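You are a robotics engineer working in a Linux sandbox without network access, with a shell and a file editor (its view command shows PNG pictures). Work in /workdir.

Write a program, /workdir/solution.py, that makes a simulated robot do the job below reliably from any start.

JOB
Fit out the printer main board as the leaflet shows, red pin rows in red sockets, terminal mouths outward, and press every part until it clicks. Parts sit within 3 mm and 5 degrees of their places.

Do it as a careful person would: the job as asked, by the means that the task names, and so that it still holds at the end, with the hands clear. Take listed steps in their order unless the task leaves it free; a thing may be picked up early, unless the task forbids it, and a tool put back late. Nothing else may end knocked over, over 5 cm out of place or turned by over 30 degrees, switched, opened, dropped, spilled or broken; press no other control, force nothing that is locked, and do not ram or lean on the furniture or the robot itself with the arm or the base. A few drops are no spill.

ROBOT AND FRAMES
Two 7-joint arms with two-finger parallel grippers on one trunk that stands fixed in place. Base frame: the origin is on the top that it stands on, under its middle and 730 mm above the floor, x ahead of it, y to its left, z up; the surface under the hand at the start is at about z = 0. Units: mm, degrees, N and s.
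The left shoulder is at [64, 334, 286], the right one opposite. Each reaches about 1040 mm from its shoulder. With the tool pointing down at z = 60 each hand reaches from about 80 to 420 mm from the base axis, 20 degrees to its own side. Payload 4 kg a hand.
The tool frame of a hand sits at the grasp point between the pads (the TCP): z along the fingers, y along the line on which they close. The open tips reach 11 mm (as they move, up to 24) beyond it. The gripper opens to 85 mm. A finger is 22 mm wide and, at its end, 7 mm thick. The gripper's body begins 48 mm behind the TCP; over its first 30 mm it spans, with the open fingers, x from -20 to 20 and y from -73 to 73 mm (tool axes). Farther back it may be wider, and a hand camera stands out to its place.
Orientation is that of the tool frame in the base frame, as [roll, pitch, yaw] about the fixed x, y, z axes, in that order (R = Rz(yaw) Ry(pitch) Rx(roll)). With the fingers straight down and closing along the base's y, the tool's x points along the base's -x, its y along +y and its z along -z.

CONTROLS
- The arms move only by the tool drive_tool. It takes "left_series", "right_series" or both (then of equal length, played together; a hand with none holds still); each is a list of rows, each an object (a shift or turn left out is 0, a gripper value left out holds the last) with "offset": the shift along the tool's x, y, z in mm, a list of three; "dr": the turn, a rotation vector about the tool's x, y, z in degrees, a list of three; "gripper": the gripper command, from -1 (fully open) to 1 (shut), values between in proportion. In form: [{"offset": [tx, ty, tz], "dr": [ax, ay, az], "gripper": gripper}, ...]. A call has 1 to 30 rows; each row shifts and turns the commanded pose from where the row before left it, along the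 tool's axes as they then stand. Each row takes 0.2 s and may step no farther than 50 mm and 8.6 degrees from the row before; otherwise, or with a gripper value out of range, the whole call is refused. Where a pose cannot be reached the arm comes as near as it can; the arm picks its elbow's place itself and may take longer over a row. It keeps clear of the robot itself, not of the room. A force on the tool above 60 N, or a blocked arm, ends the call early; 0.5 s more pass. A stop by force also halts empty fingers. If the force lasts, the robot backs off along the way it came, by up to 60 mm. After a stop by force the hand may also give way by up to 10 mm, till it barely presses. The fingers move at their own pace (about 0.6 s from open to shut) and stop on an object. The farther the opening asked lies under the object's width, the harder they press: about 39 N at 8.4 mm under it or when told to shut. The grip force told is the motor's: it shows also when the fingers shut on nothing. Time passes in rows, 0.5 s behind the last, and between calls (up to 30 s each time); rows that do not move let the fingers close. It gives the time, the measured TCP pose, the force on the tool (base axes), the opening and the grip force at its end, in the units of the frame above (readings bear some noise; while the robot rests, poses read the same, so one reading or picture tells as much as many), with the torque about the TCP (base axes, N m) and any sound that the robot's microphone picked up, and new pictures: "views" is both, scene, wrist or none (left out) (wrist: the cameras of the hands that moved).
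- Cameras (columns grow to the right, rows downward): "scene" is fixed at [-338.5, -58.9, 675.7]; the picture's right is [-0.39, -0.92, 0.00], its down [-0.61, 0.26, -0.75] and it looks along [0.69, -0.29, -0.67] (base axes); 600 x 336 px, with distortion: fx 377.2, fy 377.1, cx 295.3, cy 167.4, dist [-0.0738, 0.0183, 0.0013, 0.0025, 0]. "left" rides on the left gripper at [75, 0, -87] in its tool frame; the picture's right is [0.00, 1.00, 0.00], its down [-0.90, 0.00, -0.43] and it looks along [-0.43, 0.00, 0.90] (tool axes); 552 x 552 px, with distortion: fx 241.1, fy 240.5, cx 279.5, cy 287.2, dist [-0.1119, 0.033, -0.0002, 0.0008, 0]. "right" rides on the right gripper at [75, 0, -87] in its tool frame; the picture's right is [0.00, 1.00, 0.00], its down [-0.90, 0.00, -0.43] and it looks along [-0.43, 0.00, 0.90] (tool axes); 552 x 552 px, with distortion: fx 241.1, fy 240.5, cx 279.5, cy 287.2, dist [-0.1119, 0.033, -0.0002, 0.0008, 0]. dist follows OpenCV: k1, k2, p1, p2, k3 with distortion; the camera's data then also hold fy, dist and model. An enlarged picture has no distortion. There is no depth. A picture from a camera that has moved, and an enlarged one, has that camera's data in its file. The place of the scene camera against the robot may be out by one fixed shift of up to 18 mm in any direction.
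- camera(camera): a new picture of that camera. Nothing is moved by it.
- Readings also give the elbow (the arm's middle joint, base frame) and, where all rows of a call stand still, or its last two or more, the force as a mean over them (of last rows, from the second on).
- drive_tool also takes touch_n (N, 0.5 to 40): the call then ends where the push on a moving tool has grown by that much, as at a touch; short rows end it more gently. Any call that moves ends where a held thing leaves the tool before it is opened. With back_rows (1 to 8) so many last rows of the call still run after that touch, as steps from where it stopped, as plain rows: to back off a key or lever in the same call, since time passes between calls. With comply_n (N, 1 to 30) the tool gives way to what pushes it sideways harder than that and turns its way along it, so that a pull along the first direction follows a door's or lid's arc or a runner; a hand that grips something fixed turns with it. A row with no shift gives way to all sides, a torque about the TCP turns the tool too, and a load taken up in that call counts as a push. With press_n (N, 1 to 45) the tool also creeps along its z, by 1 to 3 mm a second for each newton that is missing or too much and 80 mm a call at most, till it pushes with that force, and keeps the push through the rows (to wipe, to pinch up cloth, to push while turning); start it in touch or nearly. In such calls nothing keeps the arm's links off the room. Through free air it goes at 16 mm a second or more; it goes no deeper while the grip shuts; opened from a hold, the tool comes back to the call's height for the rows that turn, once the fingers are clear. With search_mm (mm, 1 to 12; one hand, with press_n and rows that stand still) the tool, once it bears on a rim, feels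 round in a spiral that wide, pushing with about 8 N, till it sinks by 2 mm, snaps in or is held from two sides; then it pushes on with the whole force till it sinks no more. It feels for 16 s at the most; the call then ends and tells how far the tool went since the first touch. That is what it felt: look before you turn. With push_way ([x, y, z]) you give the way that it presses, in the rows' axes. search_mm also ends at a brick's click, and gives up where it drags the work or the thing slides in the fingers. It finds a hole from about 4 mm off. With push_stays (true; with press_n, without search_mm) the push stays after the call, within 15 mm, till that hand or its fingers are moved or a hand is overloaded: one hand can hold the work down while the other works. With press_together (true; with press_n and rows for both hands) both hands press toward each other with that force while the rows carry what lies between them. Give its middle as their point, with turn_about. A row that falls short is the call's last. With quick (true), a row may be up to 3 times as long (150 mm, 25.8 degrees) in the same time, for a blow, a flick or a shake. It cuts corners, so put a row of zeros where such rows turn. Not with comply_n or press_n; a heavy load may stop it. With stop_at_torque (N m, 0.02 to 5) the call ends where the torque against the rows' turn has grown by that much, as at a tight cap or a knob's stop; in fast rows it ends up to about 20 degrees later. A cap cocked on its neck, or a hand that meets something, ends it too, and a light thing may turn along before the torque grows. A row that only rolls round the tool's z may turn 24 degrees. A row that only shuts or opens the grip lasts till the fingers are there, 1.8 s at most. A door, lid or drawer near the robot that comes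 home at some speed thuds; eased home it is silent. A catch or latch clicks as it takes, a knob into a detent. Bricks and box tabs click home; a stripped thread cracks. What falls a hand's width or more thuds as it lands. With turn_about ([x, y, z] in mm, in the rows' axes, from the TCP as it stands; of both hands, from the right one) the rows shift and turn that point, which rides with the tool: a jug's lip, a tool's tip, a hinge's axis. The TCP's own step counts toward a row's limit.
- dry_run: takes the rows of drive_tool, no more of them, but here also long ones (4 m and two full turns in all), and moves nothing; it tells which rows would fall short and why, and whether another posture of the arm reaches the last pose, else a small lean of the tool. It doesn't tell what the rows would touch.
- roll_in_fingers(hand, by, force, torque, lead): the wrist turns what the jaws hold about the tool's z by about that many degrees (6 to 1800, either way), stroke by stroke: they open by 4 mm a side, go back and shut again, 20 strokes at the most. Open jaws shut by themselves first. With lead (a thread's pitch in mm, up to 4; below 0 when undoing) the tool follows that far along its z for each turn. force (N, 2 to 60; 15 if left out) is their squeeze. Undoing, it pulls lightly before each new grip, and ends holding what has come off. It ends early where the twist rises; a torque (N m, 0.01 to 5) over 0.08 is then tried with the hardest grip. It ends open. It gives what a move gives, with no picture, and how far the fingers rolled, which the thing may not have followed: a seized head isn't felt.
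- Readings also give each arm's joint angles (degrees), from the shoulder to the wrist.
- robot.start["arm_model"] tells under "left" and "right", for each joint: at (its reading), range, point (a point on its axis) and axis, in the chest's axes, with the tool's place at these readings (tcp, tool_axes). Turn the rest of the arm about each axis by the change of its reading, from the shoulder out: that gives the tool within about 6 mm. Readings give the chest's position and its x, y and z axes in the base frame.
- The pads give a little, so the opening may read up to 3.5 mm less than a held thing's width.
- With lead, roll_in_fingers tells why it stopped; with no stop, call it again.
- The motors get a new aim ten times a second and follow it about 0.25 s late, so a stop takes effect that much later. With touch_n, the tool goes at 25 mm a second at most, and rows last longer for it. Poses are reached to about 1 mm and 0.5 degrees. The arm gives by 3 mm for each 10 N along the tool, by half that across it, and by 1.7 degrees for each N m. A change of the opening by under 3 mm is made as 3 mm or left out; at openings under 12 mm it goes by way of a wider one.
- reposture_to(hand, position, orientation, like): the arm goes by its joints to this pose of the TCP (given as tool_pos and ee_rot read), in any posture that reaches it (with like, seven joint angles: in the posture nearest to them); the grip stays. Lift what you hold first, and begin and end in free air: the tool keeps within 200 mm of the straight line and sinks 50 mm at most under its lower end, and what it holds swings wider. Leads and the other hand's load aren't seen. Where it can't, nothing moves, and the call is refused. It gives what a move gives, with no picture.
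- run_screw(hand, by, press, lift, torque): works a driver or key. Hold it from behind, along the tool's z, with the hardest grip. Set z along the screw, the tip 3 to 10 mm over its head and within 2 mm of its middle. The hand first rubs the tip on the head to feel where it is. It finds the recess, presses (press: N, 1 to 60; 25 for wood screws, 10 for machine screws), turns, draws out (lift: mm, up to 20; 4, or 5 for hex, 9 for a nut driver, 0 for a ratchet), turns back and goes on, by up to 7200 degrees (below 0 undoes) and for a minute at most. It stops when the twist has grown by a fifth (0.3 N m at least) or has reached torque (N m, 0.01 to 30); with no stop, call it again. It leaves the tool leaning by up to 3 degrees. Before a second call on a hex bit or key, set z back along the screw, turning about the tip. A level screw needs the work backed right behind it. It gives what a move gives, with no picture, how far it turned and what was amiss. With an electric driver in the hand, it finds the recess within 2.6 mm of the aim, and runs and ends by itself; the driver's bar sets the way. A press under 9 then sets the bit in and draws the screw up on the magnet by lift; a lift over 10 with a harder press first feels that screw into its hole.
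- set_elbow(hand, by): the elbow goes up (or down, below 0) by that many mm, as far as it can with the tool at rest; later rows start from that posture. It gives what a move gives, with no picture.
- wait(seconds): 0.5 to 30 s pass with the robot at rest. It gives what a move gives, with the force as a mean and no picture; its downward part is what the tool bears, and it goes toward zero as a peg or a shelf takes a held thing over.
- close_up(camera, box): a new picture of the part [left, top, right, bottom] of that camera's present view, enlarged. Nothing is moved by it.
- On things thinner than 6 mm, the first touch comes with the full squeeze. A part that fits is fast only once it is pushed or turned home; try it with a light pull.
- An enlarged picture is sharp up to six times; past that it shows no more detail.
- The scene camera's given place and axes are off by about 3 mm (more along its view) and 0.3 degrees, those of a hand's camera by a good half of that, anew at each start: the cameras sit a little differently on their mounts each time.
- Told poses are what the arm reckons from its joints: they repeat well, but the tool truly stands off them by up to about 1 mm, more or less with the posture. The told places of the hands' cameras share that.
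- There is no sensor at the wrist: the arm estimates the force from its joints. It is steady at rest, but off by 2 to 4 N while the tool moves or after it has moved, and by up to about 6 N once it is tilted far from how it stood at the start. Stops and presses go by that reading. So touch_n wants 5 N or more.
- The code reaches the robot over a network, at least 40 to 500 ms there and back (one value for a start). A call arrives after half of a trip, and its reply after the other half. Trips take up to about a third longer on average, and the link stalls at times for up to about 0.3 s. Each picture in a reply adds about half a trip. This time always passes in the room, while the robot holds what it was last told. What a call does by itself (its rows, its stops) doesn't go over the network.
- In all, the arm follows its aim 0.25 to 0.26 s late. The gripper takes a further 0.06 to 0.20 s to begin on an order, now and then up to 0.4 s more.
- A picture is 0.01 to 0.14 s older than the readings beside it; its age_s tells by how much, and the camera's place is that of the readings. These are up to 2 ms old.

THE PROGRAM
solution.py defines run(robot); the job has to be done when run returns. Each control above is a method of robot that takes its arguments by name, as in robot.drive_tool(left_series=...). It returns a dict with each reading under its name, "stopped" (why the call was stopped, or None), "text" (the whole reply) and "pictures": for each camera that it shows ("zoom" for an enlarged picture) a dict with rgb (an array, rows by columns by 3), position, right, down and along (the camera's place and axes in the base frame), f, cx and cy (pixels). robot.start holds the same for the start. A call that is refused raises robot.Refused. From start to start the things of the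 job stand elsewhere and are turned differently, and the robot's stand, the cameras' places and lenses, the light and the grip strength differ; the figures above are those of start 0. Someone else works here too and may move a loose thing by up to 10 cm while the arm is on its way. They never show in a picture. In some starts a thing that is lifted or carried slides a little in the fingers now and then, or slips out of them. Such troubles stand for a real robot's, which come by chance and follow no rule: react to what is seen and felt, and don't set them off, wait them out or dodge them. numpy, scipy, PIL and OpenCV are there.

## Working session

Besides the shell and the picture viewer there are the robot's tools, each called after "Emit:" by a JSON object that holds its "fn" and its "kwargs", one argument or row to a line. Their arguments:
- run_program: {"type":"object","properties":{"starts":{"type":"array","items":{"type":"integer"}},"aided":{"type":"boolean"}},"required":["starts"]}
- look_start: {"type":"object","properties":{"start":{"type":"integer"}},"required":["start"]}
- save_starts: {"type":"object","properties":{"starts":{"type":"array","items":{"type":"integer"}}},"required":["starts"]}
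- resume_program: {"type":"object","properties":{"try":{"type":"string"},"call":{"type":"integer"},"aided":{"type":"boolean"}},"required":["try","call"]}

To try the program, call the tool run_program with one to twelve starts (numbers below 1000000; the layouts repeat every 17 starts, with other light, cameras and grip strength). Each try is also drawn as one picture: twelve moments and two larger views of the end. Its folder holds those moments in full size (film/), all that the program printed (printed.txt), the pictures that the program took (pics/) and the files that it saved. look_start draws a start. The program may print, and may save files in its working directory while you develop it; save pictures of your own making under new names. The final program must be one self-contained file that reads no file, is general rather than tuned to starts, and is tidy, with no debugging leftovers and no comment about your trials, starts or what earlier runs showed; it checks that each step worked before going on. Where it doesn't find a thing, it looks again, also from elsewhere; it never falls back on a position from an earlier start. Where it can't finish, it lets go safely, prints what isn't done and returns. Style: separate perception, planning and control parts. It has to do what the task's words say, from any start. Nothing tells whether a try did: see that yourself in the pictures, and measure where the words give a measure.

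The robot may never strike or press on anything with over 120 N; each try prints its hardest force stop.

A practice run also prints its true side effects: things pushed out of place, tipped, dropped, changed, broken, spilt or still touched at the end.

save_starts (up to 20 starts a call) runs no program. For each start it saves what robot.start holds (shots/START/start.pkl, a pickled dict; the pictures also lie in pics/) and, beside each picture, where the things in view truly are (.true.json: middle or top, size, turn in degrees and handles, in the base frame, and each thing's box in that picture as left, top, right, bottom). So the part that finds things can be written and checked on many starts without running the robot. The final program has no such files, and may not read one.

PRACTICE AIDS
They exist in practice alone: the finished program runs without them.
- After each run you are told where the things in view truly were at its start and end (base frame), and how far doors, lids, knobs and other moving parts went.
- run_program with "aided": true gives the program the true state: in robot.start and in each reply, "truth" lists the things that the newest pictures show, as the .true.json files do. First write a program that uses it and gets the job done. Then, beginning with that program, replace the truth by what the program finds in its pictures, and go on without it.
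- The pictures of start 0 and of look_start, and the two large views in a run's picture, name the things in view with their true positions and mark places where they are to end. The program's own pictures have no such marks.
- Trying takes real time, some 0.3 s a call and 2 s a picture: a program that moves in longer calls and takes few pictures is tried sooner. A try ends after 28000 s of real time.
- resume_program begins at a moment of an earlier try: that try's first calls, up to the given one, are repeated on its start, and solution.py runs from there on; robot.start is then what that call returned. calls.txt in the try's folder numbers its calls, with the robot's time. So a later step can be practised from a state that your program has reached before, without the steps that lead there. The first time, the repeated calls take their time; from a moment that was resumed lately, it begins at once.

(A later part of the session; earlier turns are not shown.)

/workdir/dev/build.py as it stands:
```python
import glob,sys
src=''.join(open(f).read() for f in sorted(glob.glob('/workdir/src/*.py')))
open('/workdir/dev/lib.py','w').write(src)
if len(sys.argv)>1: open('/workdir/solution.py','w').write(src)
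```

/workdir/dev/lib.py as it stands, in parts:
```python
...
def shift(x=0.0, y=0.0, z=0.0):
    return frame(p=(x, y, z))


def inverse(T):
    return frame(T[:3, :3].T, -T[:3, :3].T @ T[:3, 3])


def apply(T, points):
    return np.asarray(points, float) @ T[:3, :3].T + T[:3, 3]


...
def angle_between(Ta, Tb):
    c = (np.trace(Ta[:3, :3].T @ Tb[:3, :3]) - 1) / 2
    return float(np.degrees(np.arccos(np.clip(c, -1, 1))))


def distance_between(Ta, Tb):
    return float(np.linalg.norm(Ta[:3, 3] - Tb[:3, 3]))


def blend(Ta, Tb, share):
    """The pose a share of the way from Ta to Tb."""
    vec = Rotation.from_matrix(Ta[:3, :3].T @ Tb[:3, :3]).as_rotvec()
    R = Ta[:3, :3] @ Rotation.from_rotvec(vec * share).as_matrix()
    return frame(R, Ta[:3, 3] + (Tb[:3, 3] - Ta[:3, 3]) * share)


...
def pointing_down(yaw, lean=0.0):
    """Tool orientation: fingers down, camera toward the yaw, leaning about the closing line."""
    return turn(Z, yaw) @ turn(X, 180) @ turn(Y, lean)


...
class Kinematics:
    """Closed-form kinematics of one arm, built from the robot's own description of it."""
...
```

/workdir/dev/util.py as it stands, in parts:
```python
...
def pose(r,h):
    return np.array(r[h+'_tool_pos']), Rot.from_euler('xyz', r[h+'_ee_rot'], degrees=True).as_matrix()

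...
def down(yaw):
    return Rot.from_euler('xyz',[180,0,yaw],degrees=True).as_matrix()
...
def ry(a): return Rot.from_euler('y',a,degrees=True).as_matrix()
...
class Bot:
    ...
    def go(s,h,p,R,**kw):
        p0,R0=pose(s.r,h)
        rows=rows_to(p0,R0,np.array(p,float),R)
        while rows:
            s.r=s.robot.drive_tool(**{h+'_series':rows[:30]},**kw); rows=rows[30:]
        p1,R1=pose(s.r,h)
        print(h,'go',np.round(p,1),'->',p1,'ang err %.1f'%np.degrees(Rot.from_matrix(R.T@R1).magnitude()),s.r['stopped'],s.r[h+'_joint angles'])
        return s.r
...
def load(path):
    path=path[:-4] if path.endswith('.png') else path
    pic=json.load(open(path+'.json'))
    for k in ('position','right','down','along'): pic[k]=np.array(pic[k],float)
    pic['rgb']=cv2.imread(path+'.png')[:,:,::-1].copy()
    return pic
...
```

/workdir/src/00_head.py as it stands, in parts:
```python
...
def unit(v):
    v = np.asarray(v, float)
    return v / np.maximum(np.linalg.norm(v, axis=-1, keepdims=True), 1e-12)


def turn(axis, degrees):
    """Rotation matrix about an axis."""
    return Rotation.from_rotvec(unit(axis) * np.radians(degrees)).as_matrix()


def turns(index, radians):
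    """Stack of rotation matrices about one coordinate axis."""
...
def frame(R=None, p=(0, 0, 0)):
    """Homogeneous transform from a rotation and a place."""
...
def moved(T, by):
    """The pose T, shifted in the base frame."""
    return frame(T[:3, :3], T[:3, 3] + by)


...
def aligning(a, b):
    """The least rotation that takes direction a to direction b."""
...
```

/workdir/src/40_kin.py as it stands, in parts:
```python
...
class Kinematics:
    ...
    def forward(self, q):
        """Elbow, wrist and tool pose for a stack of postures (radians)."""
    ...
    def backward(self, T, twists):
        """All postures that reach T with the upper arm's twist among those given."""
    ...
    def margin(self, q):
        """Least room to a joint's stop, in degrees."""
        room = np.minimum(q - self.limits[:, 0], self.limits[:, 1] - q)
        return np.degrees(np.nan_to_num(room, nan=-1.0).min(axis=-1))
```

View /workdir/v/a.png

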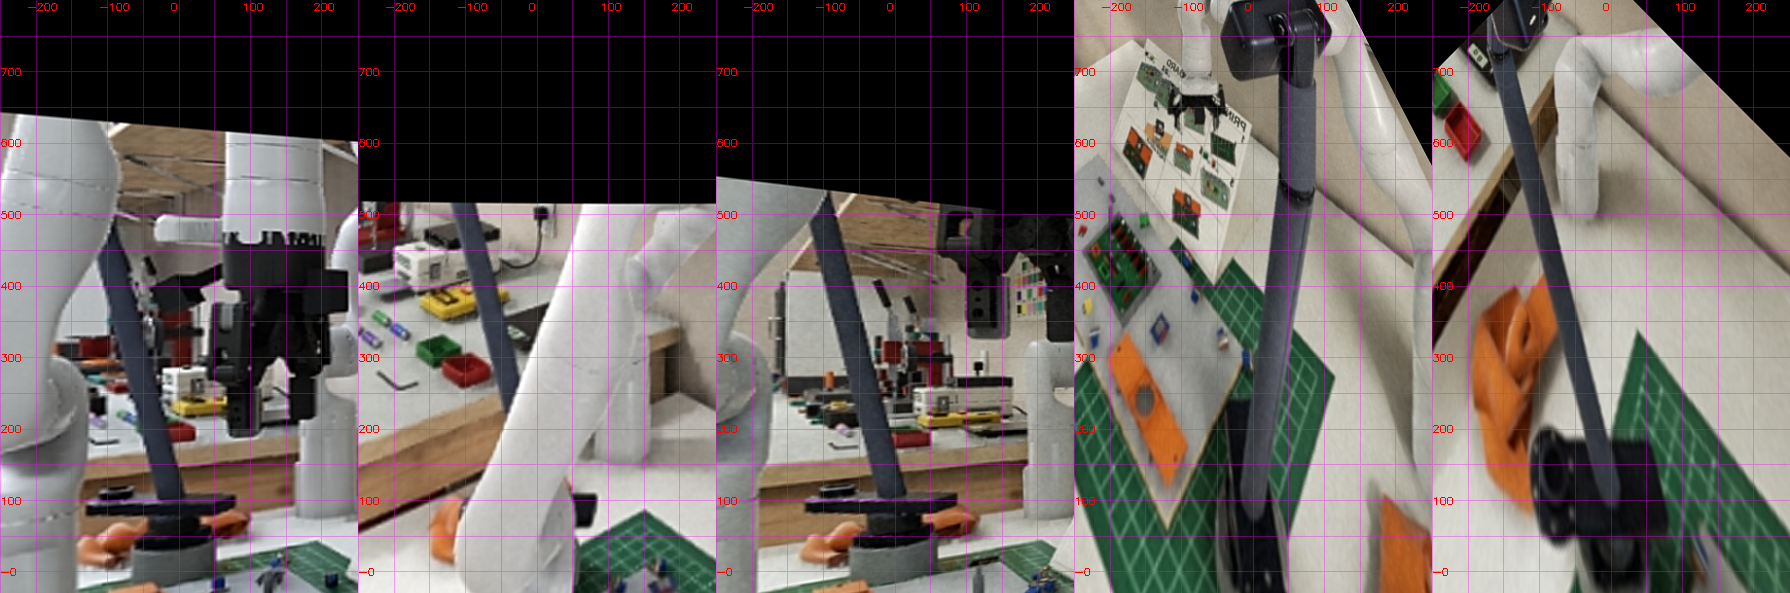

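```bash
cd /workdir; cat > solution.py <<'E'
import sys; sys.path.insert(0,'/workdir/dev')
from util import *
import lib
def run(robot):
    b=Bot(robot); s=robot.start
    def show(tag):
        r=b.r; print(tag,r['t'],r['right_tool_pos'],r['right_ee_rot'],r['right_contact_force'],r['right_finger_gap'],r['right_finger_force'],r['stopped'])
    def d(rows,tag,**kw):
        b.r=robot.drive_tool(right_series=rows,**kw); show(tag)
    b.go('right',[440,-480,150],down(180)); show('at')
    d([{}],'zero'); d([{}]*5,'zero5')
    for i in range(4): d([{'offset':[0.2,0,0]}],'+.2x')
    for i in range(4): d([{'offset':[-0.2,0,0]}],'-.2x')
    for i in range(3): d([{'offset':[0,0.5,0]}],'+.5y')
    for i in range(3): d([{'offset':[0,-0.5,0]}],'-.5y')
    for i in range(2): d([{'offset':[0,0,20]}],'+20z')
    d([{'offset':[0,0,-20]}]*2,'-40z')
    d([{'offset':[0,0,2]}]*20,'+40z slow')
    for g in (20,17,15,14,9,12,20):
        d([{'gripper':1-g/42.5}],'gap %g'%g)
    for lean in (0,-40,40):
        b.go('right',[470,-490,70],down(180)@ry(lean)); b.go('right',[470,-490,32],down(180)@ry(lean))
        p,R=pose(b.r,'right')
        for i in range(14):
            d([{'offset':(R.T@[0,0,-1.]).tolist()},{},{}],'lean %d down'%lean)
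            if b.r['right_contact_force'][2]>12: break
        b.go('right',[470,-490,70],down(180)@ry(lean))
    b.go('right',[470,-490,70],down(180)); b.go('right',[470,-490,35],down(180))
    d([{'offset':[0,0,1]}]*20,'touch',touch_n=6); print(b.r['text'])
    d([{}]*3,'press',press_n=20); print(b.r['text'])
    d([{}]*3,'after')
    d([{'offset':[0,0,-10]}],'up10')
    print(robot.dry_run(right_series=[{'offset':[0,0,-60]},{'offset':[300,150,0]},{'offset':[100,0,0]}])['text'])
    print(robot.dry_run(right_series=[{'offset':[0,0,-60]},{'offset':[-400,0,0]}])['text'])
E
```

```text
(no output)
```

Emit:
{"fn": "run_program", "kwargs": {
  "starts": [0],
  "aided": true
}}

```text
start 0: the program ran to its end; ended at 108 s after 84 calls; force stops 0; side effects: none; picture: runs/008_start0/film.png
truly, at the start (base frame, mm): printer main board middle [263.0, -249.0, 39.0], turned -45.0 degrees; stepper driver middle [228.0, -79.0, 19.0], turned -162.0 degrees; stepper driver middle [211.0, -18.0, 7.0], turned -24.0 degrees; stepper driver middle [209.0, -110.0, 23.0], turned -45.0 degrees; stepper driver middle [35.0, -202.0, 11.0], turned 105.0 degrees; stepper driver middle [169.0, 15.0, 11.0], turned 43.0 degrees; radio module middle [105.0, -28.0, 19.0], turned -9.0 degrees; board fuse middle [205.0, -341.0, 14.0], turned -173.0 degrees; board fuse middle [327.0, -176.0, 14.0], turned 143.0 degrees; terminal block middle [303.0, -386.0, 19.0], turned 43.0 degrees; terminal block middle [339.0, -335.0, 19.0], turned -79.0 degrees; fan bridge middle [81.0, -180.0, 26.0], turned -45.0 degrees; driver fan middle [227.0, -397.0, 15.0], turned -52.0 degrees; main board leaflet middle [470.0, -93.0, 133.0], turned -50.0 degrees; small work board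 middle [247.0, -247.0, 11.0], turned -45.0 degrees
truly, at the end (base frame, mm): printer main board middle [263.0, -249.0, 39.0], turned -45.0 degrees; stepper driver middle [228.0, -79.0, 19.0], turned -162.0 degrees; stepper driver middle [211.0, -18.0, 7.0], turned -24.0 degrees; stepper driver middle [209.0, -110.0, 23.0], turned -45.0 degrees; stepper driver middle [35.0, -202.0, 11.0], turned 105.0 degrees; stepper driver middle [169.0, 15.0, 11.0], turned 43.0 degrees; radio module middle [105.0, -28.0, 19.0], turned -9.0 degrees; board fuse middle [205.0, -341.0, 14.0], turned -173.0 degrees; board fuse middle [327.0, -176.0, 14.0], turned 143.0 degrees; terminal block middle [303.0, -386.0, 19.0], turned 43.0 degrees; terminal block middle [339.0, -335.0, 19.0], turned -79.0 degrees; fan bridge middle [81.0, -180.0, 26.0], turned -45.0 degrees; driver fan middle [227.0, -397.0, 15.0], turned -52.0 degrees; main board leaflet middle [470.0, -93.0, 133.0], turned -50.0 degrees; small work board middle [247.0, -247.0, 11.0], turned -45.0 degrees
ow lies on the row's line, as far along as the tool got
t: 103.8
left_tool_pos: [454.0, -75.7, 359.2]
left_ee_rot: [180.0, 0.0, -179.9]
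left_contact_force: [-0.1, 0.0, -0.9]
left_torque: [-0.05, -0.08, 0.01]
left_finger_gap: 85.2
left_finger_force: 0.1
left_joint angles: [45.9, 37.3, 0.5, 44.0, -0.3, 98.8, 134.4]
left_elbow: [240.9, 150.8, 620.9]
right_tool_pos: [469.8, -490.3, 24.4]
right_ee_rot: [-179.9, 0.0, -179.8]
right_contact_force: [-1.4, -0.6, 0.7]
right_torque: [0.1, -0.15, 0.15]
right_finger_gap: 20.5
right_finger_force: 0.2
right_joint angles: [-7.6, 42.2, 20.5, 108.2, -24.8, 33.9, -135.8]
right_elbow: [341.2, -373.0, 596.2]
right joints allow a turn about the tool's z of: [70.0, -360.0]
chest position: [-0.1, 0.2, 285.8]
chest axes: [[1.0, 0.0, 0.0], [0.0, 1.0, 0.0], [0.0, 0.0, 1.0]]
stopped in row 14 (right hand): the force on the tool changed by as much as was asked; the commanded pose now lies on the row's line, as far along as the tool got
press 105.1 [469.7, -490.5, 24.3] [-179.9, 0.1, -179.8] [-5.7, 1.0, 21.1] 20.8 1.1 None
t: 105.1
left_tool_pos: [453.9, -75.6, 359.4]
left_ee_rot: [180.0, 0.1, -179.9]
left_contact_force: [-0.1, 0.0, -0.8]
left_mean force: [-0.14, 0.02, -0.84]
left_torque: [-0.05, -0.07, 0.0]
left_finger_gap: 85.2
left_finger_force: 0.1
left_joint angles: [45.9, 37.2, 0.5, 44.0, -0.3, 98.8, 134.4]
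left_elbow: [240.9, 150.8, 620.9]
right_tool_pos: [469.7, -490.5, 24.3]
right_ee_rot: [-179.9, 0.1, -179.8]
right_contact_force: [-5.7, 1.0, 21.1]
right_mean force: [-5.53, 0.71, 16.89]
right_torque: [0.18, 0.02, 0.17]
right_finger_gap: 20.8
right_finger_force: 1.1
right_joint angles: [-7.7, 42.2, 20.4, 108.3, -25.0, 33.7, -135.5]
right_elbow: [340.9, -373.9, 596.0]
right joints allow a turn about the tool's z of: [70.0, -360.0]
chest position: [-0.2, 0.3, 285.8]
chest axes: [[1.0, 0.0, 0.0003], [0.0, 1.0, -0.0003], [-0.0003, 0.0003, 1.0]]
after 106.4 [469.7, -490.5, 24.3] [-179.9, 0.1, -179.8] [-5.7, 0.8, 21.3] 20.8 0.9 None
up10 107.3 [469.3, -490.2, 24.4] [-179.9, 0.0, -179.9] [-1.4, -0.3, 0.1] 20.5 0.0 None
right hand would fall short: row 2, 3 (row 2: joint 4 at its end (1 is at the shoulder); short by 112.0 mm and 0.0 degrees; no clear posture reaches the last pose from here)
right hand would fall short: row 2 (row 2: joint 4 at its end (1 is at the shoulder); short by 100.0 mm and 0.0 degrees; no clear posture reaches the last pose from here; it does with the tool turned by [0.0, -30.0, 0.0] degrees about the base axes)
```

```bash
cd /workdir; head -c 5500 $(ls -d runs/* | tail -1)/printed.txt
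```

```text
right go [ 440 -480  150] -> [ 440.3 -480.   149.8] ang err 0.1 None [-9.5, 24.7, 16.6, 107.8, -9.0, 48.7, -149.3]
at 2.0 [440.3, -480.0, 149.8] [-179.9, 0.0, -180.0] [-1.4, -0.7, -0.6] 85.2 0.1 None
zero 2.9 [440.2, -480.4, 150.3] [-179.9, 0.1, -180.0] [-1.4, -0.7, -0.5] 85.2 0.0 None
zero5 4.6 [440.2, -480.4, 150.2] [-179.9, 0.1, -180.0] [-1.4, -0.7, -0.5] 85.2 0.0 None
+.2x 5.4 [440.2, -480.4, 150.2] [-179.9, 0.1, -180.0] [-1.4, -0.7, -0.5] 85.2 0.0 None
+.2x 6.3 [439.4, -479.9, 150.4] [-179.9, 0.1, -180.0] [-0.9, -0.5, -1.0] 85.2 0.1 None
+.2x 7.2 [439.3, -479.9, 150.4] [-179.9, 0.1, -180.0] [-0.8, -0.6, -1.0] 85.2 0.0 None
+.2x 8.1 [439.3, -479.9, 150.4] [-179.9, 0.1, -180.0] [-0.8, -0.6, -1.0] 85.2 0.0 None
-.2x 9.0 [439.3, -479.9, 150.4] [-179.9, 0.1, -180.0] [-0.8, -0.6, -1.0] 85.2 0.1 None
-.2x 9.9 [439.3, -479.9, 150.4] [-179.9, 0.1, -180.0] [-0.7, -0.5, -1.0] 85.2 0.0 None
-.2x 10.8 [439.3, -479.9, 150.4] [-179.9, 0.1, -180.0] [-0.7, -0.6, -1.0] 85.2 0.0 None
-.2x 11.7 [440.1, -480.2, 150.1] [-179.9, 0.1, -180.0] [-1.4, -0.2, -0.9] 85.2 0.1 None
+.5y 12.6 [440.2, -480.2, 150.2] [-179.9, 0.1, -180.0] [-1.4, -0.2, -1.0] 85.2 0.1 None
+.5y 13.5 [439.7, -478.9, 150.4] [-179.9, 0.1, -180.0] [-0.9, -0.2, -1.3] 85.2 0.0 None
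+.5y 14.4 [439.6, -478.9, 150.4] [-179.9, 0.1, -180.0] [-0.9, -0.1, -1.2] 85.2 0.1 None
-.5y 15.3 [439.7, -478.9, 150.4] [-179.9, 0.1, -180.0] [-0.9, -0.2, -1.2] 85.2 0.1 None
-.5y 16.2 [439.7, -478.9, 150.4] [-179.9, 0.1, -180.0] [-0.9, -0.2, -1.2] 85.2 0.0 None
-.5y 17.1 [440.0, -480.2, 150.2] [-179.9, 0.1, -180.0] [-1.6, 0.2, -1.2] 85.2 0.1 None
+20z 18.0 [440.0, -480.3, 129.8] [-179.9, 0.0, -180.0] [-1.7, 0.7, 0.7] 85.2 0.1 None
+20z 18.9 [439.6, -480.2, 110.1] [180.0, 0.0, -180.0] [-0.3, -0.6, -0.2] 85.2 0.2 None
-40z 20.0 [440.2, -480.4, 150.9] [-179.9, 0.1, -180.0] [-1.4, -1.2, -1.6] 85.2 0.1 None
+40z slow 24.7 [440.1, -479.7, 110.3] [180.0, 0.0, -180.0] [-0.6, -0.1, -0.9] 85.2 0.1 None
gap 20 26.2 [440.1, -479.7, 110.2] [-179.9, 0.0, -180.0] [-0.6, 0.0, -0.9] 19.5 0.1 None
gap 17 27.1 [440.1, -479.7, 110.2] [-179.9, 0.0, -180.0] [-0.6, -0.1, -0.9] 16.8 0.0 None
gap 15 28.0 [440.1, -479.7, 110.2] [-179.9, 0.0, -180.0] [-0.6, -0.1, -0.8] 16.8 0.0 None
gap 14 29.4 [440.1, -479.6, 110.1] [180.0, 0.0, -180.0] [-0.6, -0.1, -0.8] 13.5 0.1 None
gap 9 30.5 [440.1, -479.6, 110.1] [180.0, 0.0, -180.0] [-0.6, -0.1, -0.8] 9.2 0.0 None
gap 12 31.8 [440.0, -479.9, 110.0] [180.0, 0.0, -180.0] [-0.4, -0.3, -0.9] 12.5 0.0 None
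gap 20 33.1 [440.0, -479.9, 110.0] [180.0, 0.0, -180.0] [-0.5, -0.2, -0.8] 20.5 0.1 None
right go [ 470 -490   70] -> [ 470.6 -490.5   69.8] ang err 0.1 None [-11.8, 36.2, 14.1, 106.3, -13.1, 39.1, -146.4]
right go [ 470 -490   32] -> [ 469.6 -489.2   32.7] ang err 0.0 None [-13.6, 40.3, 11.5, 107.8, -13.6, 33.2, -146.1]
lean 0 down 36.4 [469.3, -489.3, 31.5] [-180.0, 0.0, 180.0] [-0.8, 0.2, 0.1] 20.5 0.0 None
lean 0 down 37.7 [469.2, -489.3, 30.6] [-180.0, 0.0, 180.0] [-0.8, 0.0, 0.3] 20.5 0.0 None
lean 0 down 39.0 [469.2, -489.3, 29.4] [-180.0, 0.0, 180.0] [-0.6, 0.2, 0.3] 20.5 0.0 None
lean 0 down 40.3 [469.5, -489.2, 28.4] [-180.0, 0.0, 180.0] [-0.4, 0.3, 0.9] 20.5 0.1 None
lean 0 down 41.6 [469.3, -489.0, 27.6] [-180.0, 0.0, 180.0] [-0.2, 0.4, 0.8] 20.5 0.0 None
lean 0 down 42.9 [469.5, -489.4, 26.4] [-180.0, 0.0, 180.0] [0.0, 0.6, 1.0] 20.5 0.0 None
lean 0 down 44.2 [469.5, -489.3, 25.4] [-180.0, 0.0, 180.0] [0.0, 0.4, 0.6] 20.5 0.0 None
lean 0 down 45.5 [469.5, -489.0, 24.5] [-180.0, 0.0, 180.0] [0.0, 0.2, 0.3] 20.5 0.1 None
lean 0 down 46.8 [469.8, -489.1, 24.3] [-179.9, 0.1, 180.0] [0.3, 0.2, 2.1] 20.5 0.1 None
lean 0 down 48.3 [469.8, -489.2, 24.3] [-179.9, 0.1, 180.0] [-0.6, 0.4, 5.2] 20.5 0.1 None
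lean 0 down 49.6 [469.8, -489.2, 24.2] [-179.9, 0.1, 180.0] [-1.3, 0.7, 7.4] 20.5 0.0 None
lean 0 down 50.9 [469.8, -489.2, 24.2] [-179.9, 0.1, 180.0] [-1.8, 0.9, 9.5] 20.5 0.1 None
lean 0 down 52.2 [469.8, -489.2, 24.2] [-179.9, 0.1, 180.0] [-2.4, 1.0, 11.7] 20.5 0.1 None
lean 0 down 53.5 [469.8, -489.2, 24.2] [-179.9, 0.1, 180.0] [-3.0, 1.2, 13.8] 20.5 0.3 None
right go [ 470 -490   70] -> [ 469.3 -490.7   64.6] ang err 0.0 None [-12.3, 36.6, 13.5, 106.9, -13.1, 38.0, -146.4]
right go [ 470 -490   70] -> [ 470.2 -490.    70.2] ang err 0.3 None [-69.9, 48.3, -46.0, 139.6, -11.5, -29.7, -123.8]
right go [ 470 -490   32] -> [ 470.  -489.6   31.3] ang err 0.4 None [-68.3, 57.1, -43.1, 140.1, -8.0, -38.1, -121.8]
lean -40 down 59.0 [470.5, -489.8, 30.4] [180.0, 40.3, 179.9] [-0.5, -1.0, -1.4] 20.5 0.0 None
lean -40 down 60.2 [470.5, -489.7, 29.2] [180.0, 40.3, 179.9] [-0.5, -1.0, -1.2] 20.5 0.1 None
lean -40 down 61.5 [470.4, -489.7, 28.2] [180.0, 40.3, 179.9] [0.1, -1.2, -1.6] 20.5 0.0 None
lean -40 down 62.8 [470.6, -489.8, 27.2] [180.0, 40.3, 179.9] [0.1, -1.0, -1.5] 20.5 0.0 None
lean -40 down 64.1 [470.6, -489.7, 26.0] [180.0, 40.3, 179.9] [0.2, -1.2, -1.1] 20.5 0.1 None
lean -40 down 65.4 [470.5, -489.7, 25.5] [180.0, 40.3, 179.9] [0.0, -1.2, 0.3] 20.5 0.2 None
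lean -40 down 66.7 [470.5, -489.8, 25.5] [-179.9, 40.3, 180.0] [-0.2, -1.2, 1.8] 20.5 0.2 None
lean -40 down 68.0 [470.6, -489.7, 25.4] [-179.9, 40.4, 180.0] [-0.7, -1.0, 4.1] 20.5 0.0 None
lean -40 down 69.3 [470.6, -489.7, 25.4] [-179.9, 40.5, -180.0] [-1.2, -1.0, 6.2] 20.5 0.0 None
lean -40 down 70.5 [470.5, -489.7, 25.4] [-179.9, 40.5, -180.0] [-1.6, -0.7, 8.6] 20.5 0.0 None
lean -40 down 71.8 [470.5, -489.7, 25.4] [-179.9, 40.6, -180.0] [-2.1, -0.7, 10.8] 20.5 0.1 None
lean -40 down 73.1 [
```

```bash
cd /workdir; cat > /tmp/k.py <<'E'
import sys; sys.path.insert(0,'/workdir/dev')
from util import *
np.set_printoptions(precision=4,suppress=True,linewidth=150)
for h in ('left','right'):
    L=[]
    for s in range(17):
        d=pickle.load(open(f'shots/{s}/start.pkl','rb'))
        p,R=pose(d,h); c=d['pictures'][h]
        L.append(np.r_[R.T@(c['position']-p),R.T@c['right'],R.T@c['along'],c['f'],c['cx'],c['cy'],c['dist'][0]])
    L=np.array(L);print(L.mean(0),'\n',L.std(0))
E
python3 /tmp/k.py
cat > src/05_boxes.py <<'E'
class Boxes:
    """A set of oriented boxes: middles, rotations and half sizes."""

    def __init__(self, middle=(), rotation=(), half=()):
        self.middle = np.asarray(middle, float).reshape(-1, 3)
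        self.rotation = np.asarray(rotation, float).reshape(-1, 3, 3)
        self.half = np.asarray(half, float).reshape(-1, 3)

    @classmethod
    def spanning(cls, spans):
        """From rows of (x0, x1, y0, y1, z0, z1)."""
        s = np.sort(np.asarray(spans, float).reshape(-1, 3, 2), axis=2)
        return cls(s.mean(axis=2), np.tile(np.eye(3), (len(s), 1, 1)), (s[:, :, 1] - s[:, :, 0]) / 2)

    @classmethod
    def column(cls, x, y, radius, z0, z1):
        """Four crossed boxes that cover an upright cylinder."""
        half = [radius, radius * np.sin(np.pi / 8), (z1 - z0) / 2]
        return cls([[x, y, (z0 + z1) / 2]] * 4, turns(2, np.arange(4) * np.pi / 4), [half] * 4)

    def __len__(self):
        return len(self.middle)

    def __add__(self, other):
        return Boxes(np.vstack([self.middle, other.middle]), np.vstack([self.rotation, other.rotation]),
                     np.vstack([self.half, other.half]))

    def __getitem__(self, which):
        return Boxes(self.middle[which], self.rotation[which], self.half[which])

    def at(self, T):
        """The boxes carried to a pose, or to each of a stack of poses."""
        T = np.asarray(T).reshape(-1, 1, 4, 4)
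        R = T[..., :3, :3]
        middle = (R @ self.middle[..., None])[..., 0] + T[..., :3, 3]
        return Boxes(middle, R @ self.rotation, np.tile(self.half, (len(T), 1)))

    def grown(self, by):
        return Boxes(self.middle, self.rotation, self.half + by)

    def corners(self):
        signs = np.array(list(itertools.product((-1, 1), repeat=3)))
        local = signs[None] * self.half[:, None]
        return (local @ self.rotation.transpose(0, 2, 1) + self.middle[:, None]).reshape(-1, 3)

    def distances(self, points):
        """Distance of each point to each box (zero inside)."""
        points = np.reshape(points, (-1, 3))
        local = (points[None] - self.middle[:, None]) @ self.rotation
        return np.linalg.norm(np.maximum(np.abs(local) - self.half[:, None], 0), axis=2).T

    def clearances(self, other, far=20.0):
        """For each of these boxes, its least gap to the others (below 0 if they overlap), up to far."""
        result = np.full(len(self), float(far))
        if not len(other) or not len(self):
            return result
        reach = np.linalg.norm(self.half, axis=1)
        i, j = np.nonzero(other.distances(self.middle) < reach[:, None] + far)
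        if not len(i):
            return result
        back = self.rotation[i].transpose(0, 2, 1)
        R = back @ other.rotation[j]
        t = (back @ (other.middle[j] - self.middle[i])[..., None])[..., 0]
        a, b, size = self.half[i], other.half[j], np.abs(R)
        gap = np.maximum((np.abs(t) - a - (size @ b[..., None])[..., 0]).max(axis=1),
                         (np.abs(t[:, None] @ R) - a[:, None] @ size - b[:, None])[:, 0].max(axis=1))
        n, p = [1, 2, 0], [2, 0, 1]
        cross = (np.abs(t[:, p, None] * R[:, n] - t[:, n, None] * R[:, p])
                 - a[:, n, None] * size[:, p] - a[:, p, None] * size[:, n]
                 - b[:, None, n] * size[:, :, p] - b[:, None, p] * size[:, :, n])
        length = np.sqrt(np.maximum(1 - R ** 2, 0))
        cross = np.where(length > 0.02, cross / np.maximum(length, 0.02), -np.inf)
        np.minimum.at(result, i, np.maximum(gap, cross.max(axis=(1, 2))))
        return result

    def entries(self, origin, directions):
        """Where rays origin + t * direction enter each box: t (inf if they miss), rays by boxes."""
        start = ((origin - self.middle)[:, None] @ self.rotation)
        way = directions[None] @ self.rotation
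        with np.errstate(divide="ignore", invalid="ignore"):
            step = 1 / np.where(np.abs(way) < 1e-9, 1e-9, way)
        centre, spread = -start * step, np.abs(step) * self.half[:, None]
        near, far = centre - spread, centre + spread
        near = np.maximum(np.maximum(near[..., 0], near[..., 1]), near[..., 2])
        far = np.minimum(np.minimum(far[..., 0], far[..., 1]), far[..., 2])
        return np.where((near < far) & (near > 0), near, np.inf).T


E
cat > src/10_robot.py <<'E'
# ======================================================================
# What is known beforehand: the robot and its cell
# ======================================================================

HANDS = ("left", "right")
FULL_OPENING = 85.0
PAD_HALF_WIDTH, PAD_LENGTH, PAD_THICKNESS = 11.0, 37.5, 7.5
CAMERA_MOUNT = frame(np.array([[0, 1, 0], [-0.9026, 0, -0.4305], [-0.4305, 0, 0.9026]]).T, (75.4, 0, -87.4))
BENCH = frame(turn(Z, -45))        # x runs along the wall behind the bench, y toward it
WALL_CLEAR_TO = 415.0              # the whiteboard's tray stands out to here


def tip_reach(opening):
    """How far the finger tips lie beyond the TCP; the fingers swing on an arc."""
    return np.sqrt(57.15 ** 2 - (opening / 2 - 4.9) ** 2) - 32.5


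def both_sides(spans):
    return spans + [(x0, x1, -y0, -y1, z0, z1) for x0, x1, y0, y1, z0, z1 in spans]


def pad_boxes(narrow, wide=None):
    """The space the pads sweep between two openings, in the tool frame."""
    wide = narrow if wide is None else wide
    tip = max(tip_reach(narrow), tip_reach(wide))
    return Boxes.spanning(both_sides([(-PAD_HALF_WIDTH, PAD_HALF_WIDTH, narrow / 2, wide / 2 + PAD_THICKNESS,
                                       tip_reach(wide) - PAD_LENGTH, tip)]))


def finger_boxes(narrow, wide=None):
    wide = narrow if wide is None else wide
    tip, inner, outer = tip_reach(narrow), narrow / 2, wide / 2
    return pad_boxes(narrow, wide) + Boxes.spanning(both_sides([
        (-7.5, 7.5, inner + 7, outer + 13.5, tip - 40, tip - 6.5),
        (-14.5, 14.5, inner, outer + 20, tip - 62, tip_reach(wide) - 36),
        (-14.5, 14.5, inner, outer + 33, tip - 62, tip_reach(wide) - 43)]))


HAND_BODY = Boxes.spanning([
    (-20, 20, -56, 56, -75, -37), (-20, 20, -73, 73, -100, -50),
    (-38, 38, -27, 27, -260, -98), (-27, 27, -38, 38, -260, -98),
    (-56, -30, -14, 14, -123, -81), (63, 100, -15, 15, -118, -80),
    (30, 80, -46, 46, -172, -105)]).grown(4)
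HAND_BALLS = np.array([(0, 0, -235, 45), (20, 0, -160, 68), (0, 0, -85, 75), (82, 0, -98, 28), (0, 0, -15, 50)], float)


def hand_boxes(narrow, wide=None):
    return finger_boxes(narrow, wide) + HAND_BODY


def cell_boxes():
    """The wall and the trunk."""
    wall = Boxes.spanning([(-1500, 1500, WALL_CLEAR_TO, 900, -100, 1500)]).at(BENCH)
    pole = Boxes.spanning([(-24, 24, -24, 24, 0, 660), (-70, 90, -90, 90, 620, 800)])
    trunk = (Boxes.column(0, 0, 50, 0, 80) + Boxes.spanning([(-100, 80, -32, 32, 76, 112)])
             + pole.at(frame(turn(Y, -14), (0, 0, 100))))
    return wall + trunk.grown(5)


E
cat > src/45_motion.py <<'E'
# ======================================================================
# Planning: collision-free postures and paths
# ======================================================================

TWISTS = np.radians(np.arange(-160, 161, 10.0))
TRAVEL_MARGIN = 8.0


class Reach:
    """Which postures of one arm are free, and paths between them."""

    def __init__(self, kinematics):
        self.kin = kinematics
        x, y, z = kinematics.shoulder
        self.base = Boxes.column(x, y, 53, 0, z - 110) + Boxes.column(x, y, 66, z - 110, z + 55)
        self.random = np.random.default_rng(0)

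    def links(self, q):
        """Balls along the upper arm and the forearm, their radii, and the tool poses."""
        elbow, wrist, T = self.kin.forward(q)
        up, fore = np.array([0.2, 0.4, 0.6, 0.8, 1.0]), np.array([0.25, 0.5, 0.75, 1.0])
        shoulder = self.kin.shoulder
        balls = np.concatenate([shoulder + up[:, None] * (elbow - shoulder)[:, None],
                                elbow[:, None] + fore[:, None] * (wrist - elbow)[:, None]], axis=1)
        return balls, np.array([62, 58, 58, 62, 72, 60, 52, 50, 60.0]), T

    def body(self, q, opening):
        """The whole arm at one posture, as an obstacle for the other one."""
        elbow, wrist, T = self.kin.forward(q)
        boxes = self.base + hand_boxes(opening).at(T).grown(20)
        for a, b in ((self.kin.shoulder, elbow[0]), (elbow[0], wrist[0])):
            boxes += Boxes((a + b) / 2, aligning(Z, b - a), (75, 75, np.linalg.norm(b - a) / 2 + 70))
        return boxes

    def links_clear(self, q, obstacles):
        """Whether the links keep off the obstacles and the hand keeps off its own arm."""
        balls, radii, T = self.links(q)
        room = obstacles.distances(balls).min(axis=1).reshape(len(q), -1) - radii
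        own = self.base.distances(balls[:, 6:]).min(axis=1).reshape(len(q), -1) - radii[6:]
        hand = HAND_BALLS[:, :3] @ T[:, :3, :3].transpose(0, 2, 1) + T[:, None, :3, 3]
        fold = (np.linalg.norm(hand[:, :, None] - balls[:, None, :4], axis=3)
                - HAND_BALLS[:, 3, None] - radii[:4]).min(axis=(1, 2))
        return (room.min(axis=1) > 8) & (own.min(axis=1) > 8) & (fold > 5)

    def strain(self, q):
        """How awkward postures are: near a stop or a stretched wrist, or with the elbow swung out."""
        elbow, wrist, _ = self.kin.forward(q)
        line = unit(wrist - self.kin.shoulder)
        out = elbow - self.kin.shoulder
        out = unit(out - line * np.sum(out * line, axis=1, keepdims=True))
        up = unit(Z - line * line[:, 2:])
        swing = np.degrees(np.arccos(np.clip(np.sum(out * up, axis=1), -1, 1)))
        d = np.degrees(np.abs(q))
        return ((swing / 35) ** 2 + (np.maximum(25 - self.kin.margin(q), 0) / 14) ** 2
                + (np.maximum(25 - d[:, 5], 0) / 9) ** 2 + (np.maximum(30 - d[:, 3], 0) / 10) ** 2
                + (np.maximum(d[:, 2] - 90, 0) / 70) ** 2)

    def postures(self, T, obstacles, near=None):
        """Usable postures for a tool pose and their costs, the best first."""
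        q = self.kin.backward(T, TWISTS)
        q = q[(self.kin.margin(q) > 4) & (np.abs(q[:, 5]) > np.radians(10)) & (q[:, 3] > np.radians(16))]
        cost = self.strain(q)
        q, cost = q[cost < 7], cost[cost < 7]
        if len(q):
            free = self.links_clear(q, obstacles)
            q, cost = q[free], cost[free]
        if near is not None:
            cost = cost + np.abs(q - near).max(axis=1) / 2 + np.abs(q - near).sum(axis=1) / 8
        order = np.argsort(cost)
        return q[order], cost[order]

    def follow(self, q, T):
        """The posture that a short straight move from q to the pose T ends in, or None."""
        found = self.kin.backward(T, q[2] + np.radians([0, -4, 4, -8, 8]))
        found = found[(self.kin.margin(found) > 3) & (found[:, 3] > np.radians(10))]
        if not len(found):
            return None
        best = found[np.argmin(np.abs(found - q).sum(axis=1))]
        return best if np.abs(best - q).max() < np.radians(45) else None

    def swing_clear(self, qa, qb, obstacles, hand):
        """Whether the arm may go from one posture to another straight by its joints."""
        count = int(np.degrees(np.abs(qb - qa).max()) / 2) + 2
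        q = qa + np.linspace(0, 1, count)[1:, None] * (qb - qa)
        T = self.kin.forward(np.vstack([qa, q]))[2]
        p = T[:, :3, 3]
        chord = unit(p[-1] - p[0])
        along = np.clip((p - p[0]) @ chord, 0, np.linalg.norm(p[-1] - p[0]))
        if (np.linalg.norm(p - p[0] - along[:, None] * chord, axis=1).max() > 120
                or p[:, 2].min() < min(p[0, 2], p[-1, 2]) - 25 or T[:, 2, 2].max() > 0.1):
            return False
        solid = obstacles + self.base
        first = hand.at(T[0]).clearances(solid, TRAVEL_MARGIN + 1).min()
        needed = np.minimum(TRAVEL_MARGIN, first - 0.5 + np.linalg.norm(p[1:] - p[0], axis=1) * 0.1)
        for some in (slice(None, None, 4), slice(None)):
            room = hand.at(T[1:][some]).clearances(solid, TRAVEL_MARGIN + 1).reshape(-1, len(hand)).min(axis=1)
            if (room < needed[some]).any() or not self.links_clear(q[some], obstacles).all():
                return False
        return True

    def raised(self, q, by):
        """The posture with the tool higher up, or q itself where there is none."""
        for _ in range(int(by / 30)):
            higher = self.follow(q, moved(self.kin.forward(q)[2][0], 30 * Z))
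            if higher is None:
                break
            q = higher
        return q

    def path(self, qa, qb, obstacles, hand):
        """Postures to pass on the way from qa to qb, or None."""
        def clear(a, b):
            return self.swing_clear(a, b, obstacles, hand)

        def shortened(way):
            kept, i = [], 0
            while i < len(way) - 1:
                i = next((j for j in range(len(way) - 1, i + 1, -1) if clear(way[i], way[j])), i + 1)
                kept.append(way[i])
            return kept

        if clear(qa, qb):
            return [qb]
        for height in (30, 90, 180):
            a, b = self.raised(qa, height), self.raised(qb, height)
            for pieces in (1, 2, 4):
                way = [qa] + [a + (b - a) * i / pieces for i in range(pieces + 1)] + [qb]
                if all(clear(m, n) for m, n in zip(way, way[1:])):
                    return shortened(way)
        trees = [[(qa, None)], [(qb, None)]]
        for tree in trees:
            for height in (60, 150):
                high = self.raised(tree[0][0], height)
                if clear(tree[0][0], high) and clear(high, tree[0][0]):
                    tree.append((high, 0))
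        for attempt in range(400):
            share = self.random.uniform()
            goal = qa + (qb - qa) * share + self.random.normal(0, 0.25 + attempt / 500, 7)
            goal[1] *= self.random.uniform(0.3, 1)
            goal[3] -= self.random.uniform(0, 0.6)
            goal = np.clip(goal, self.kin.limits[:, 0] + 0.1, self.kin.limits[:, 1] - 0.1)
            met = []
            for tree in trees:
                last = int(np.argmin([np.linalg.norm(q - goal) for q, _ in tree]))
                while np.abs(tree[last][0] - goal).max() > 1e-6:
                    q = tree[last][0]
                    step = q + (goal - q) * min(1, 0.7 / np.abs(goal - q).max())
                    if not (clear(q, step) if tree is trees[0] else clear(step, q)):
                        break
                    tree.append((step, last))
                    last = len(tree) - 1
                else:
                    met.append(last)
            if len(met) == 2:
                halves = []
                for tree, node in zip(trees, met):
                    halves.append([])
                    while node is not None:
                        halves[-1].append(tree[node][0])
                        node = tree[node][1]
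                return shortened(halves[0][::-1] + halves[1][1:])
        return None


E
python3 dev/build.py
```

```text
[ 74.985   -0.2994 -87.6017  -0.0002   1.      -0.0005  -0.4304   0.0003   0.9027 241.1    279.5    287.2     -0.1119] 
 [0.7371 0.558  0.1654 0.0012 0.     0.001  0.0011 0.001  0.0005 0.     0.     0.     0.    ]
[ 75.1261  -0.1074 -87.6173  -0.0003   1.      -0.0002  -0.4304   0.       0.9026 241.1    279.5    287.2     -0.1119] 
 [0.4304 0.3354 0.1966 0.0011 0.     0.0008 0.001  0.0009 0.0005 0.     0.     0.     0.    ]
```

```bash
cd /workdir; cat > src/20_view.py <<'E'
# ======================================================================
# Perception: pictures
# ======================================================================

class View:
    """A picture without distortion, with the pose of the camera that took it."""

    def __init__(self, rgb, f, cx, cy, told, mount_error, opening):
        self.rgb, self.f, self.centre = rgb, float(f), np.array([cx, cy], float)
        self.told, self.opening = told, opening
        self.tool = told @ inverse(CAMERA_MOUNT)
        self.fingers = hand_boxes(opening).grown(0.4).at(self.tool)
        self.correct(mount_error)

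    def correct(self, mount_error):
        self.pose = self.told @ mount_error
        self.eye = self.pose[:3, 3]

    def local(self, points):
        return (np.asarray(points, float) - self.eye) @ self.pose[:3, :3]

    def project(self, points):
        p = self.local(points)
        return self.centre + self.f * p[..., :2] / np.maximum(p[..., 2:], 1e-3)

    def rays(self, pixels):
        xy = (np.asarray(pixels, float) - self.centre) / self.f
        return unit(np.concatenate([xy, np.ones(xy.shape[:-1] + (1,))], axis=-1) @ self.pose[:3, :3].T)

    def on_level(self, pixels, z):
        """Where the pixels' rays meet the level z."""
        rays = self.rays(pixels)
        return self.eye + rays * ((z - self.eye[2]) / np.minimum(rays[..., 2:], -1e-3))

    def inside(self, pixels, border=0):
        rows, columns = self.rgb.shape[:2]
        u, v = pixels[..., 0], pixels[..., 1]
        return (u >= border) & (v >= border) & (u <= columns - 1 - border) & (v <= rows - 1 - border)

    def scale(self, point):
        """Pixels to the millimetre at a point."""
        return self.f / self.local(point)[..., 2]


def camera_pose(picture):
    axes = np.stack([picture["right"], picture["down"], picture["along"]], axis=1)
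    return frame(Rotation.from_matrix(axes).as_matrix(), picture["position"])


E
cat > src/60_arm.py <<'E'
# ======================================================================
# Control: one arm
# ======================================================================

class Setback(Exception):
    """A step did not go as planned."""


class Arm:
    """Moves one hand and keeps track of what it was told."""

    def __init__(self, link, name):
        self.link, self.name = link, name
        start = link.robot.start
        self.reach = Reach(Kinematics(start["arm_model"][name], np.array(start["chest position"])))
        self.lens = start["pictures"][name]
        self.mount_error = np.eye(4)
        self.aim = self.pose
        self.asked_opening = FULL_OPENING

    def read(self, key):
        return self.link.readings[f"{self.name}_{key}"]

    @property
    def pose(self):
        return frame(Rotation.from_euler("xyz", self.read("ee_rot"), degrees=True).as_matrix(), self.read("tool_pos"))

    @property
    def posture(self):
        return np.radians(self.read("joint angles"))

    @property
    def opening(self):
        return float(self.read("finger_gap"))

    @property
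    def force(self):
        return np.array(self.read("contact_force"), float)

    def drive(self, rows, **options):
        reply = self.link.call("drive_tool", **{f"{self.name}_series": rows}, **options)
        if reply["stopped"]:
            self.aim = self.pose
        return reply

    def slide(self, T, step=20.0, settle=0, **options):
        """Take the tool straight to a pose; gives the reason if it was stopped on the way."""
        count = int(np.ceil(max(distance_between(self.aim, T) / step, angle_between(self.aim, T) / 6, 1)))
        poses = [blend(self.aim, T, i / count) for i in range(count + 1)]
        rows = []
        for a, b in zip(poses, poses[1:]):
            D = inverse(a) @ b
            rows.append({"offset": D[:3, 3].tolist(),
                         "dr": Rotation.from_matrix(D[:3, :3]).as_rotvec(degrees=True).tolist()})
        rows += [{}] * settle
        for first in range(0, len(rows), 30):
            stopped = self.drive(rows[first:first + 30], **options)["stopped"]
            if stopped:
                return stopped
        self.aim = T
        return None

    def swing(self, q):
        """Go to a posture by the joints."""
        T = self.reach.kin.forward(q)[2][0]
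        orientation = Rotation.from_matrix(T[:3, :3]).as_euler("xyz", degrees=True)
        try:
            reply = self.link.call("reposture_to", hand=self.name, position=T[:3, 3].tolist(),
                                   orientation=orientation.tolist(), like=np.degrees(q).tolist())
        except self.link.robot.Refused as refusal:
            raise Setback(f"the {self.name} arm refused a move: {refusal}")
        self.aim = T
        if reply["stopped"] or distance_between(self.pose, T) > 5:
            self.aim = self.pose
            raise Setback(f"the {self.name} arm stopped on its way: {reply['stopped']}")

    def set_opening(self, opening):
        self.asked_opening = float(np.clip(opening, 0, FULL_OPENING))
        self.drive([{"gripper": 1 - 2 * self.asked_opening / FULL_OPENING}])

    def look(self, point, radius):
        """An enlarged picture of what lies within a radius of a point."""
        lens = self.lens
        p = apply(inverse(self.pose @ CAMERA_MOUNT @ self.mount_error), point)
        if p[2] < 20:
            raise Setback("the place is behind the camera")
        span = p[:2] / p[2] + np.array([[-1, -1], [1, 1], [-1, 1], [1, -1]]) * radius / p[2]
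        r2 = np.minimum(np.sum(span ** 2, axis=1, keepdims=True), 2.5)
        pixels = span * (1 + lens["dist"][0] * r2 + lens["dist"][1] * r2 ** 2) * lens["f"] + (lens["cx"], lens["cy"])
        size = lens["rgb"].shape[0]
        half = np.clip(np.ptp(pixels, axis=0).max() / 2, size / 12, size / 2)
        middle = np.clip((pixels.min(axis=0) + pixels.max(axis=0)) / 2, half, size - half)
        box = np.round(np.concatenate([middle - half, middle + half])).astype(int).tolist()
        picture = self.link.call("close_up", camera=self.name, box=box)["pictures"]["zoom"]
        return View(picture["rgb"], picture["f"], picture["cx"], picture["cy"],
                    camera_pose(picture), self.mount_error, self.opening)


class Link:
    """The connection to the robot, with its newest readings and the sounds it heard."""

    def __init__(self, robot):
        self.robot = robot
        self.readings = dict(robot.start)
        self.heard = []

    def call(self, control, **arguments):
        reply = getattr(self.robot, control)(**arguments)
        self.readings.update(reply)
        self.heard += [line for line in reply["text"].splitlines() if "sound" in line or "heard" in line]
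        return reply


E
python3 dev/build.py
cat > dev/explore.py <<'E'
import sys; sys.path.insert(0,'/workdir/dev')
from lib import *
import pickle,time
np.set_printoptions(precision=1,suppress=True,linewidth=150)
def truth_world(start):
    T=start['truth']; W=cell_boxes()+Boxes.spanning([(-2000,2000,-2000,2000,-50,0)])
    for t in T:
        P=frame(turn(Z,t['yaw']),t['centre'])
        if t['name']=='main board leaflet':
            W+=Boxes.spanning([(-215,215,-5,60,0,315)]).at(P@shift(0,-96,-133)@frame(turn(X,-30))).grown(10)
        elif t['name'] in('printer main board','small work board','fan bridge'):
            W+=Boxes(t['centre'],P[:3,:3],np.array(t['size'])/2+3)
        else: W+=Boxes(t['centre'],np.eye(3),[20,20,16])
    return W
def camera_at(P,yaw,lean,dist,off=15):
    R=pointing_down(yaw,lean); d=np.array([-np.sin(np.radians(off)),0,np.cos(np.radians(off))])
    return frame(R,np.array(P,float)-R@(CAMERA_MOUNT[:3,3]+dist*d))
class Ex:
    def __init__(s,robot):
        s.link=Link(robot); s.arms={h:Arm(s.link,h) for h in HANDS}; s.W=truth_world(robot.start); s.views=[]
    def obst(s,h):
        o=s.arms['left' if h=='right' else 'right']
        return s.W+o.reach.body(o.posture,o.opening)
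    def go(s,h,T):
        a=s.arms[h]; O=s.obst(h); hand=hand_boxes(a.opening)
        if hand.at(T).clearances(O+a.reach.base).min()<10: return False
        q,c=a.reach.postures(T,O,a.posture)
        for qq in q[:3]:
            t=time.time(); way=a.reach.path(a.posture,qq,O,hand); dt=time.time()-t
            if way:
                for w in way:
                    t0=s.link.readings['t']
                    try: a.swing(w)
                    except Setback as e: print(e); return False
                    dq=np.degrees(np.abs(a.posture-w).max())
                    if dq>3: print('posture off',np.degrees(w),np.degrees(a.posture))
                if dt>0.5 or len(way)>1: print('path',len(way),round(dt,2))
                return True
            print('no path',dt)
        return False
    def shots(s,h,tag,P,radius,dist,combos,maxn=99):
        n=0
        for yaw,lean,off in combos:
            if n<maxn and s.go(h,camera_at(P,yaw,lean,dist,off)):
                a=s.arms[h]; v=a.look(P,radius); s.views.append((tag,h,v)); n+=1
                D=inverse(a.pose)@v.tool
                print(tag,h,yaw,lean,off,'tool-aim',(inverse(a.aim)@a.pose)[:3,3],'cam-tool',D[:3,3],'q',np.degrees(a.posture).round())
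    def save(s): pickle.dump(s.views,open('views.pkl','wb'))
E
cat > solution.py <<'E'
import sys; sys.path.insert(0,'/workdir/dev')
from explore import *
def run(robot):
    e=Ex(robot)
    print(e.go('right',frame(pointing_down(180),(380,-560,300))))
    ring=lambda l,o,ys=(0,90,180,270):[(y+45,l,o) for y in ys]
    e.shots('left','board',[263,-249,25],95,230,ring(0,10)+ring(-20,25)+ring(25,-10))
    e.shots('left','board_sock',[281,-231,28],35,170,[(135,0,5),(225,0,5),(225,-20,25),(135,-20,25)])
    e.shots('left','board_front',[245,-275,28],38,170,[(135,0,5),(225,0,5),(225,-20,25),(135,-20,25)])
    e.shots('left','radio',[105,-28,19],28,170,[(y,l,o) for l,o in ((0,0),(-15,30),(15,-25)) for y in (0,45,90,270,315)],7)
    e.shots('left','bridge',[81,-180,26],95,220,ring(0,5)+ring(-20,25)+ring(20,10),6)
    e.shots('left','driver_up',[169,15,11],20,160,ring(0,0)+ring(-20,30)+ring(20,-20),7)
    e.shots('left','driver_down',[35,-202,11],20,170,ring(0,0)+ring(-20,30)+ring(20,-20),4)
    print(e.go('left',frame(pointing_down(225),(250,150,330))))
    e.shots('right','fan',[227,-397,15],35,180,ring(0,0)+ring(-20,30)+ring(20,-20)+ring(20,15),6)
    e.shots('right','stand',[430,-298,17],40,160,ring(0,0)+ring(-20,30)+ring(20,-20),6)
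    e.shots('right','green',[303,-386,19],22,160,ring(0,0)+ring(-20,30)+ring(20,-20),5)
    e.shots('right','fuse',[205,-341,14],20,170,ring(0,0)+ring(-20,30)+ring(20,-20)+ring(25,15),5)
    e.shots('right','work',[330,-250,12],300,420,[(225,0,20),(225,-15,20),(180,0,20)])
    e.shots('right','leaflet',[470,-93,133],240,380,[(225,-25,20),(200,-25,20),(250,-25,20)])
    for g in (85,50,25,10):
        a=e.arms['right']; a.set_opening(g); e.views.append(('fingers','right',a.look(apply(a.pose,[0,0,5]),max(30,g/2+20))))
    e.save()
E
```

```text
(no output)
```

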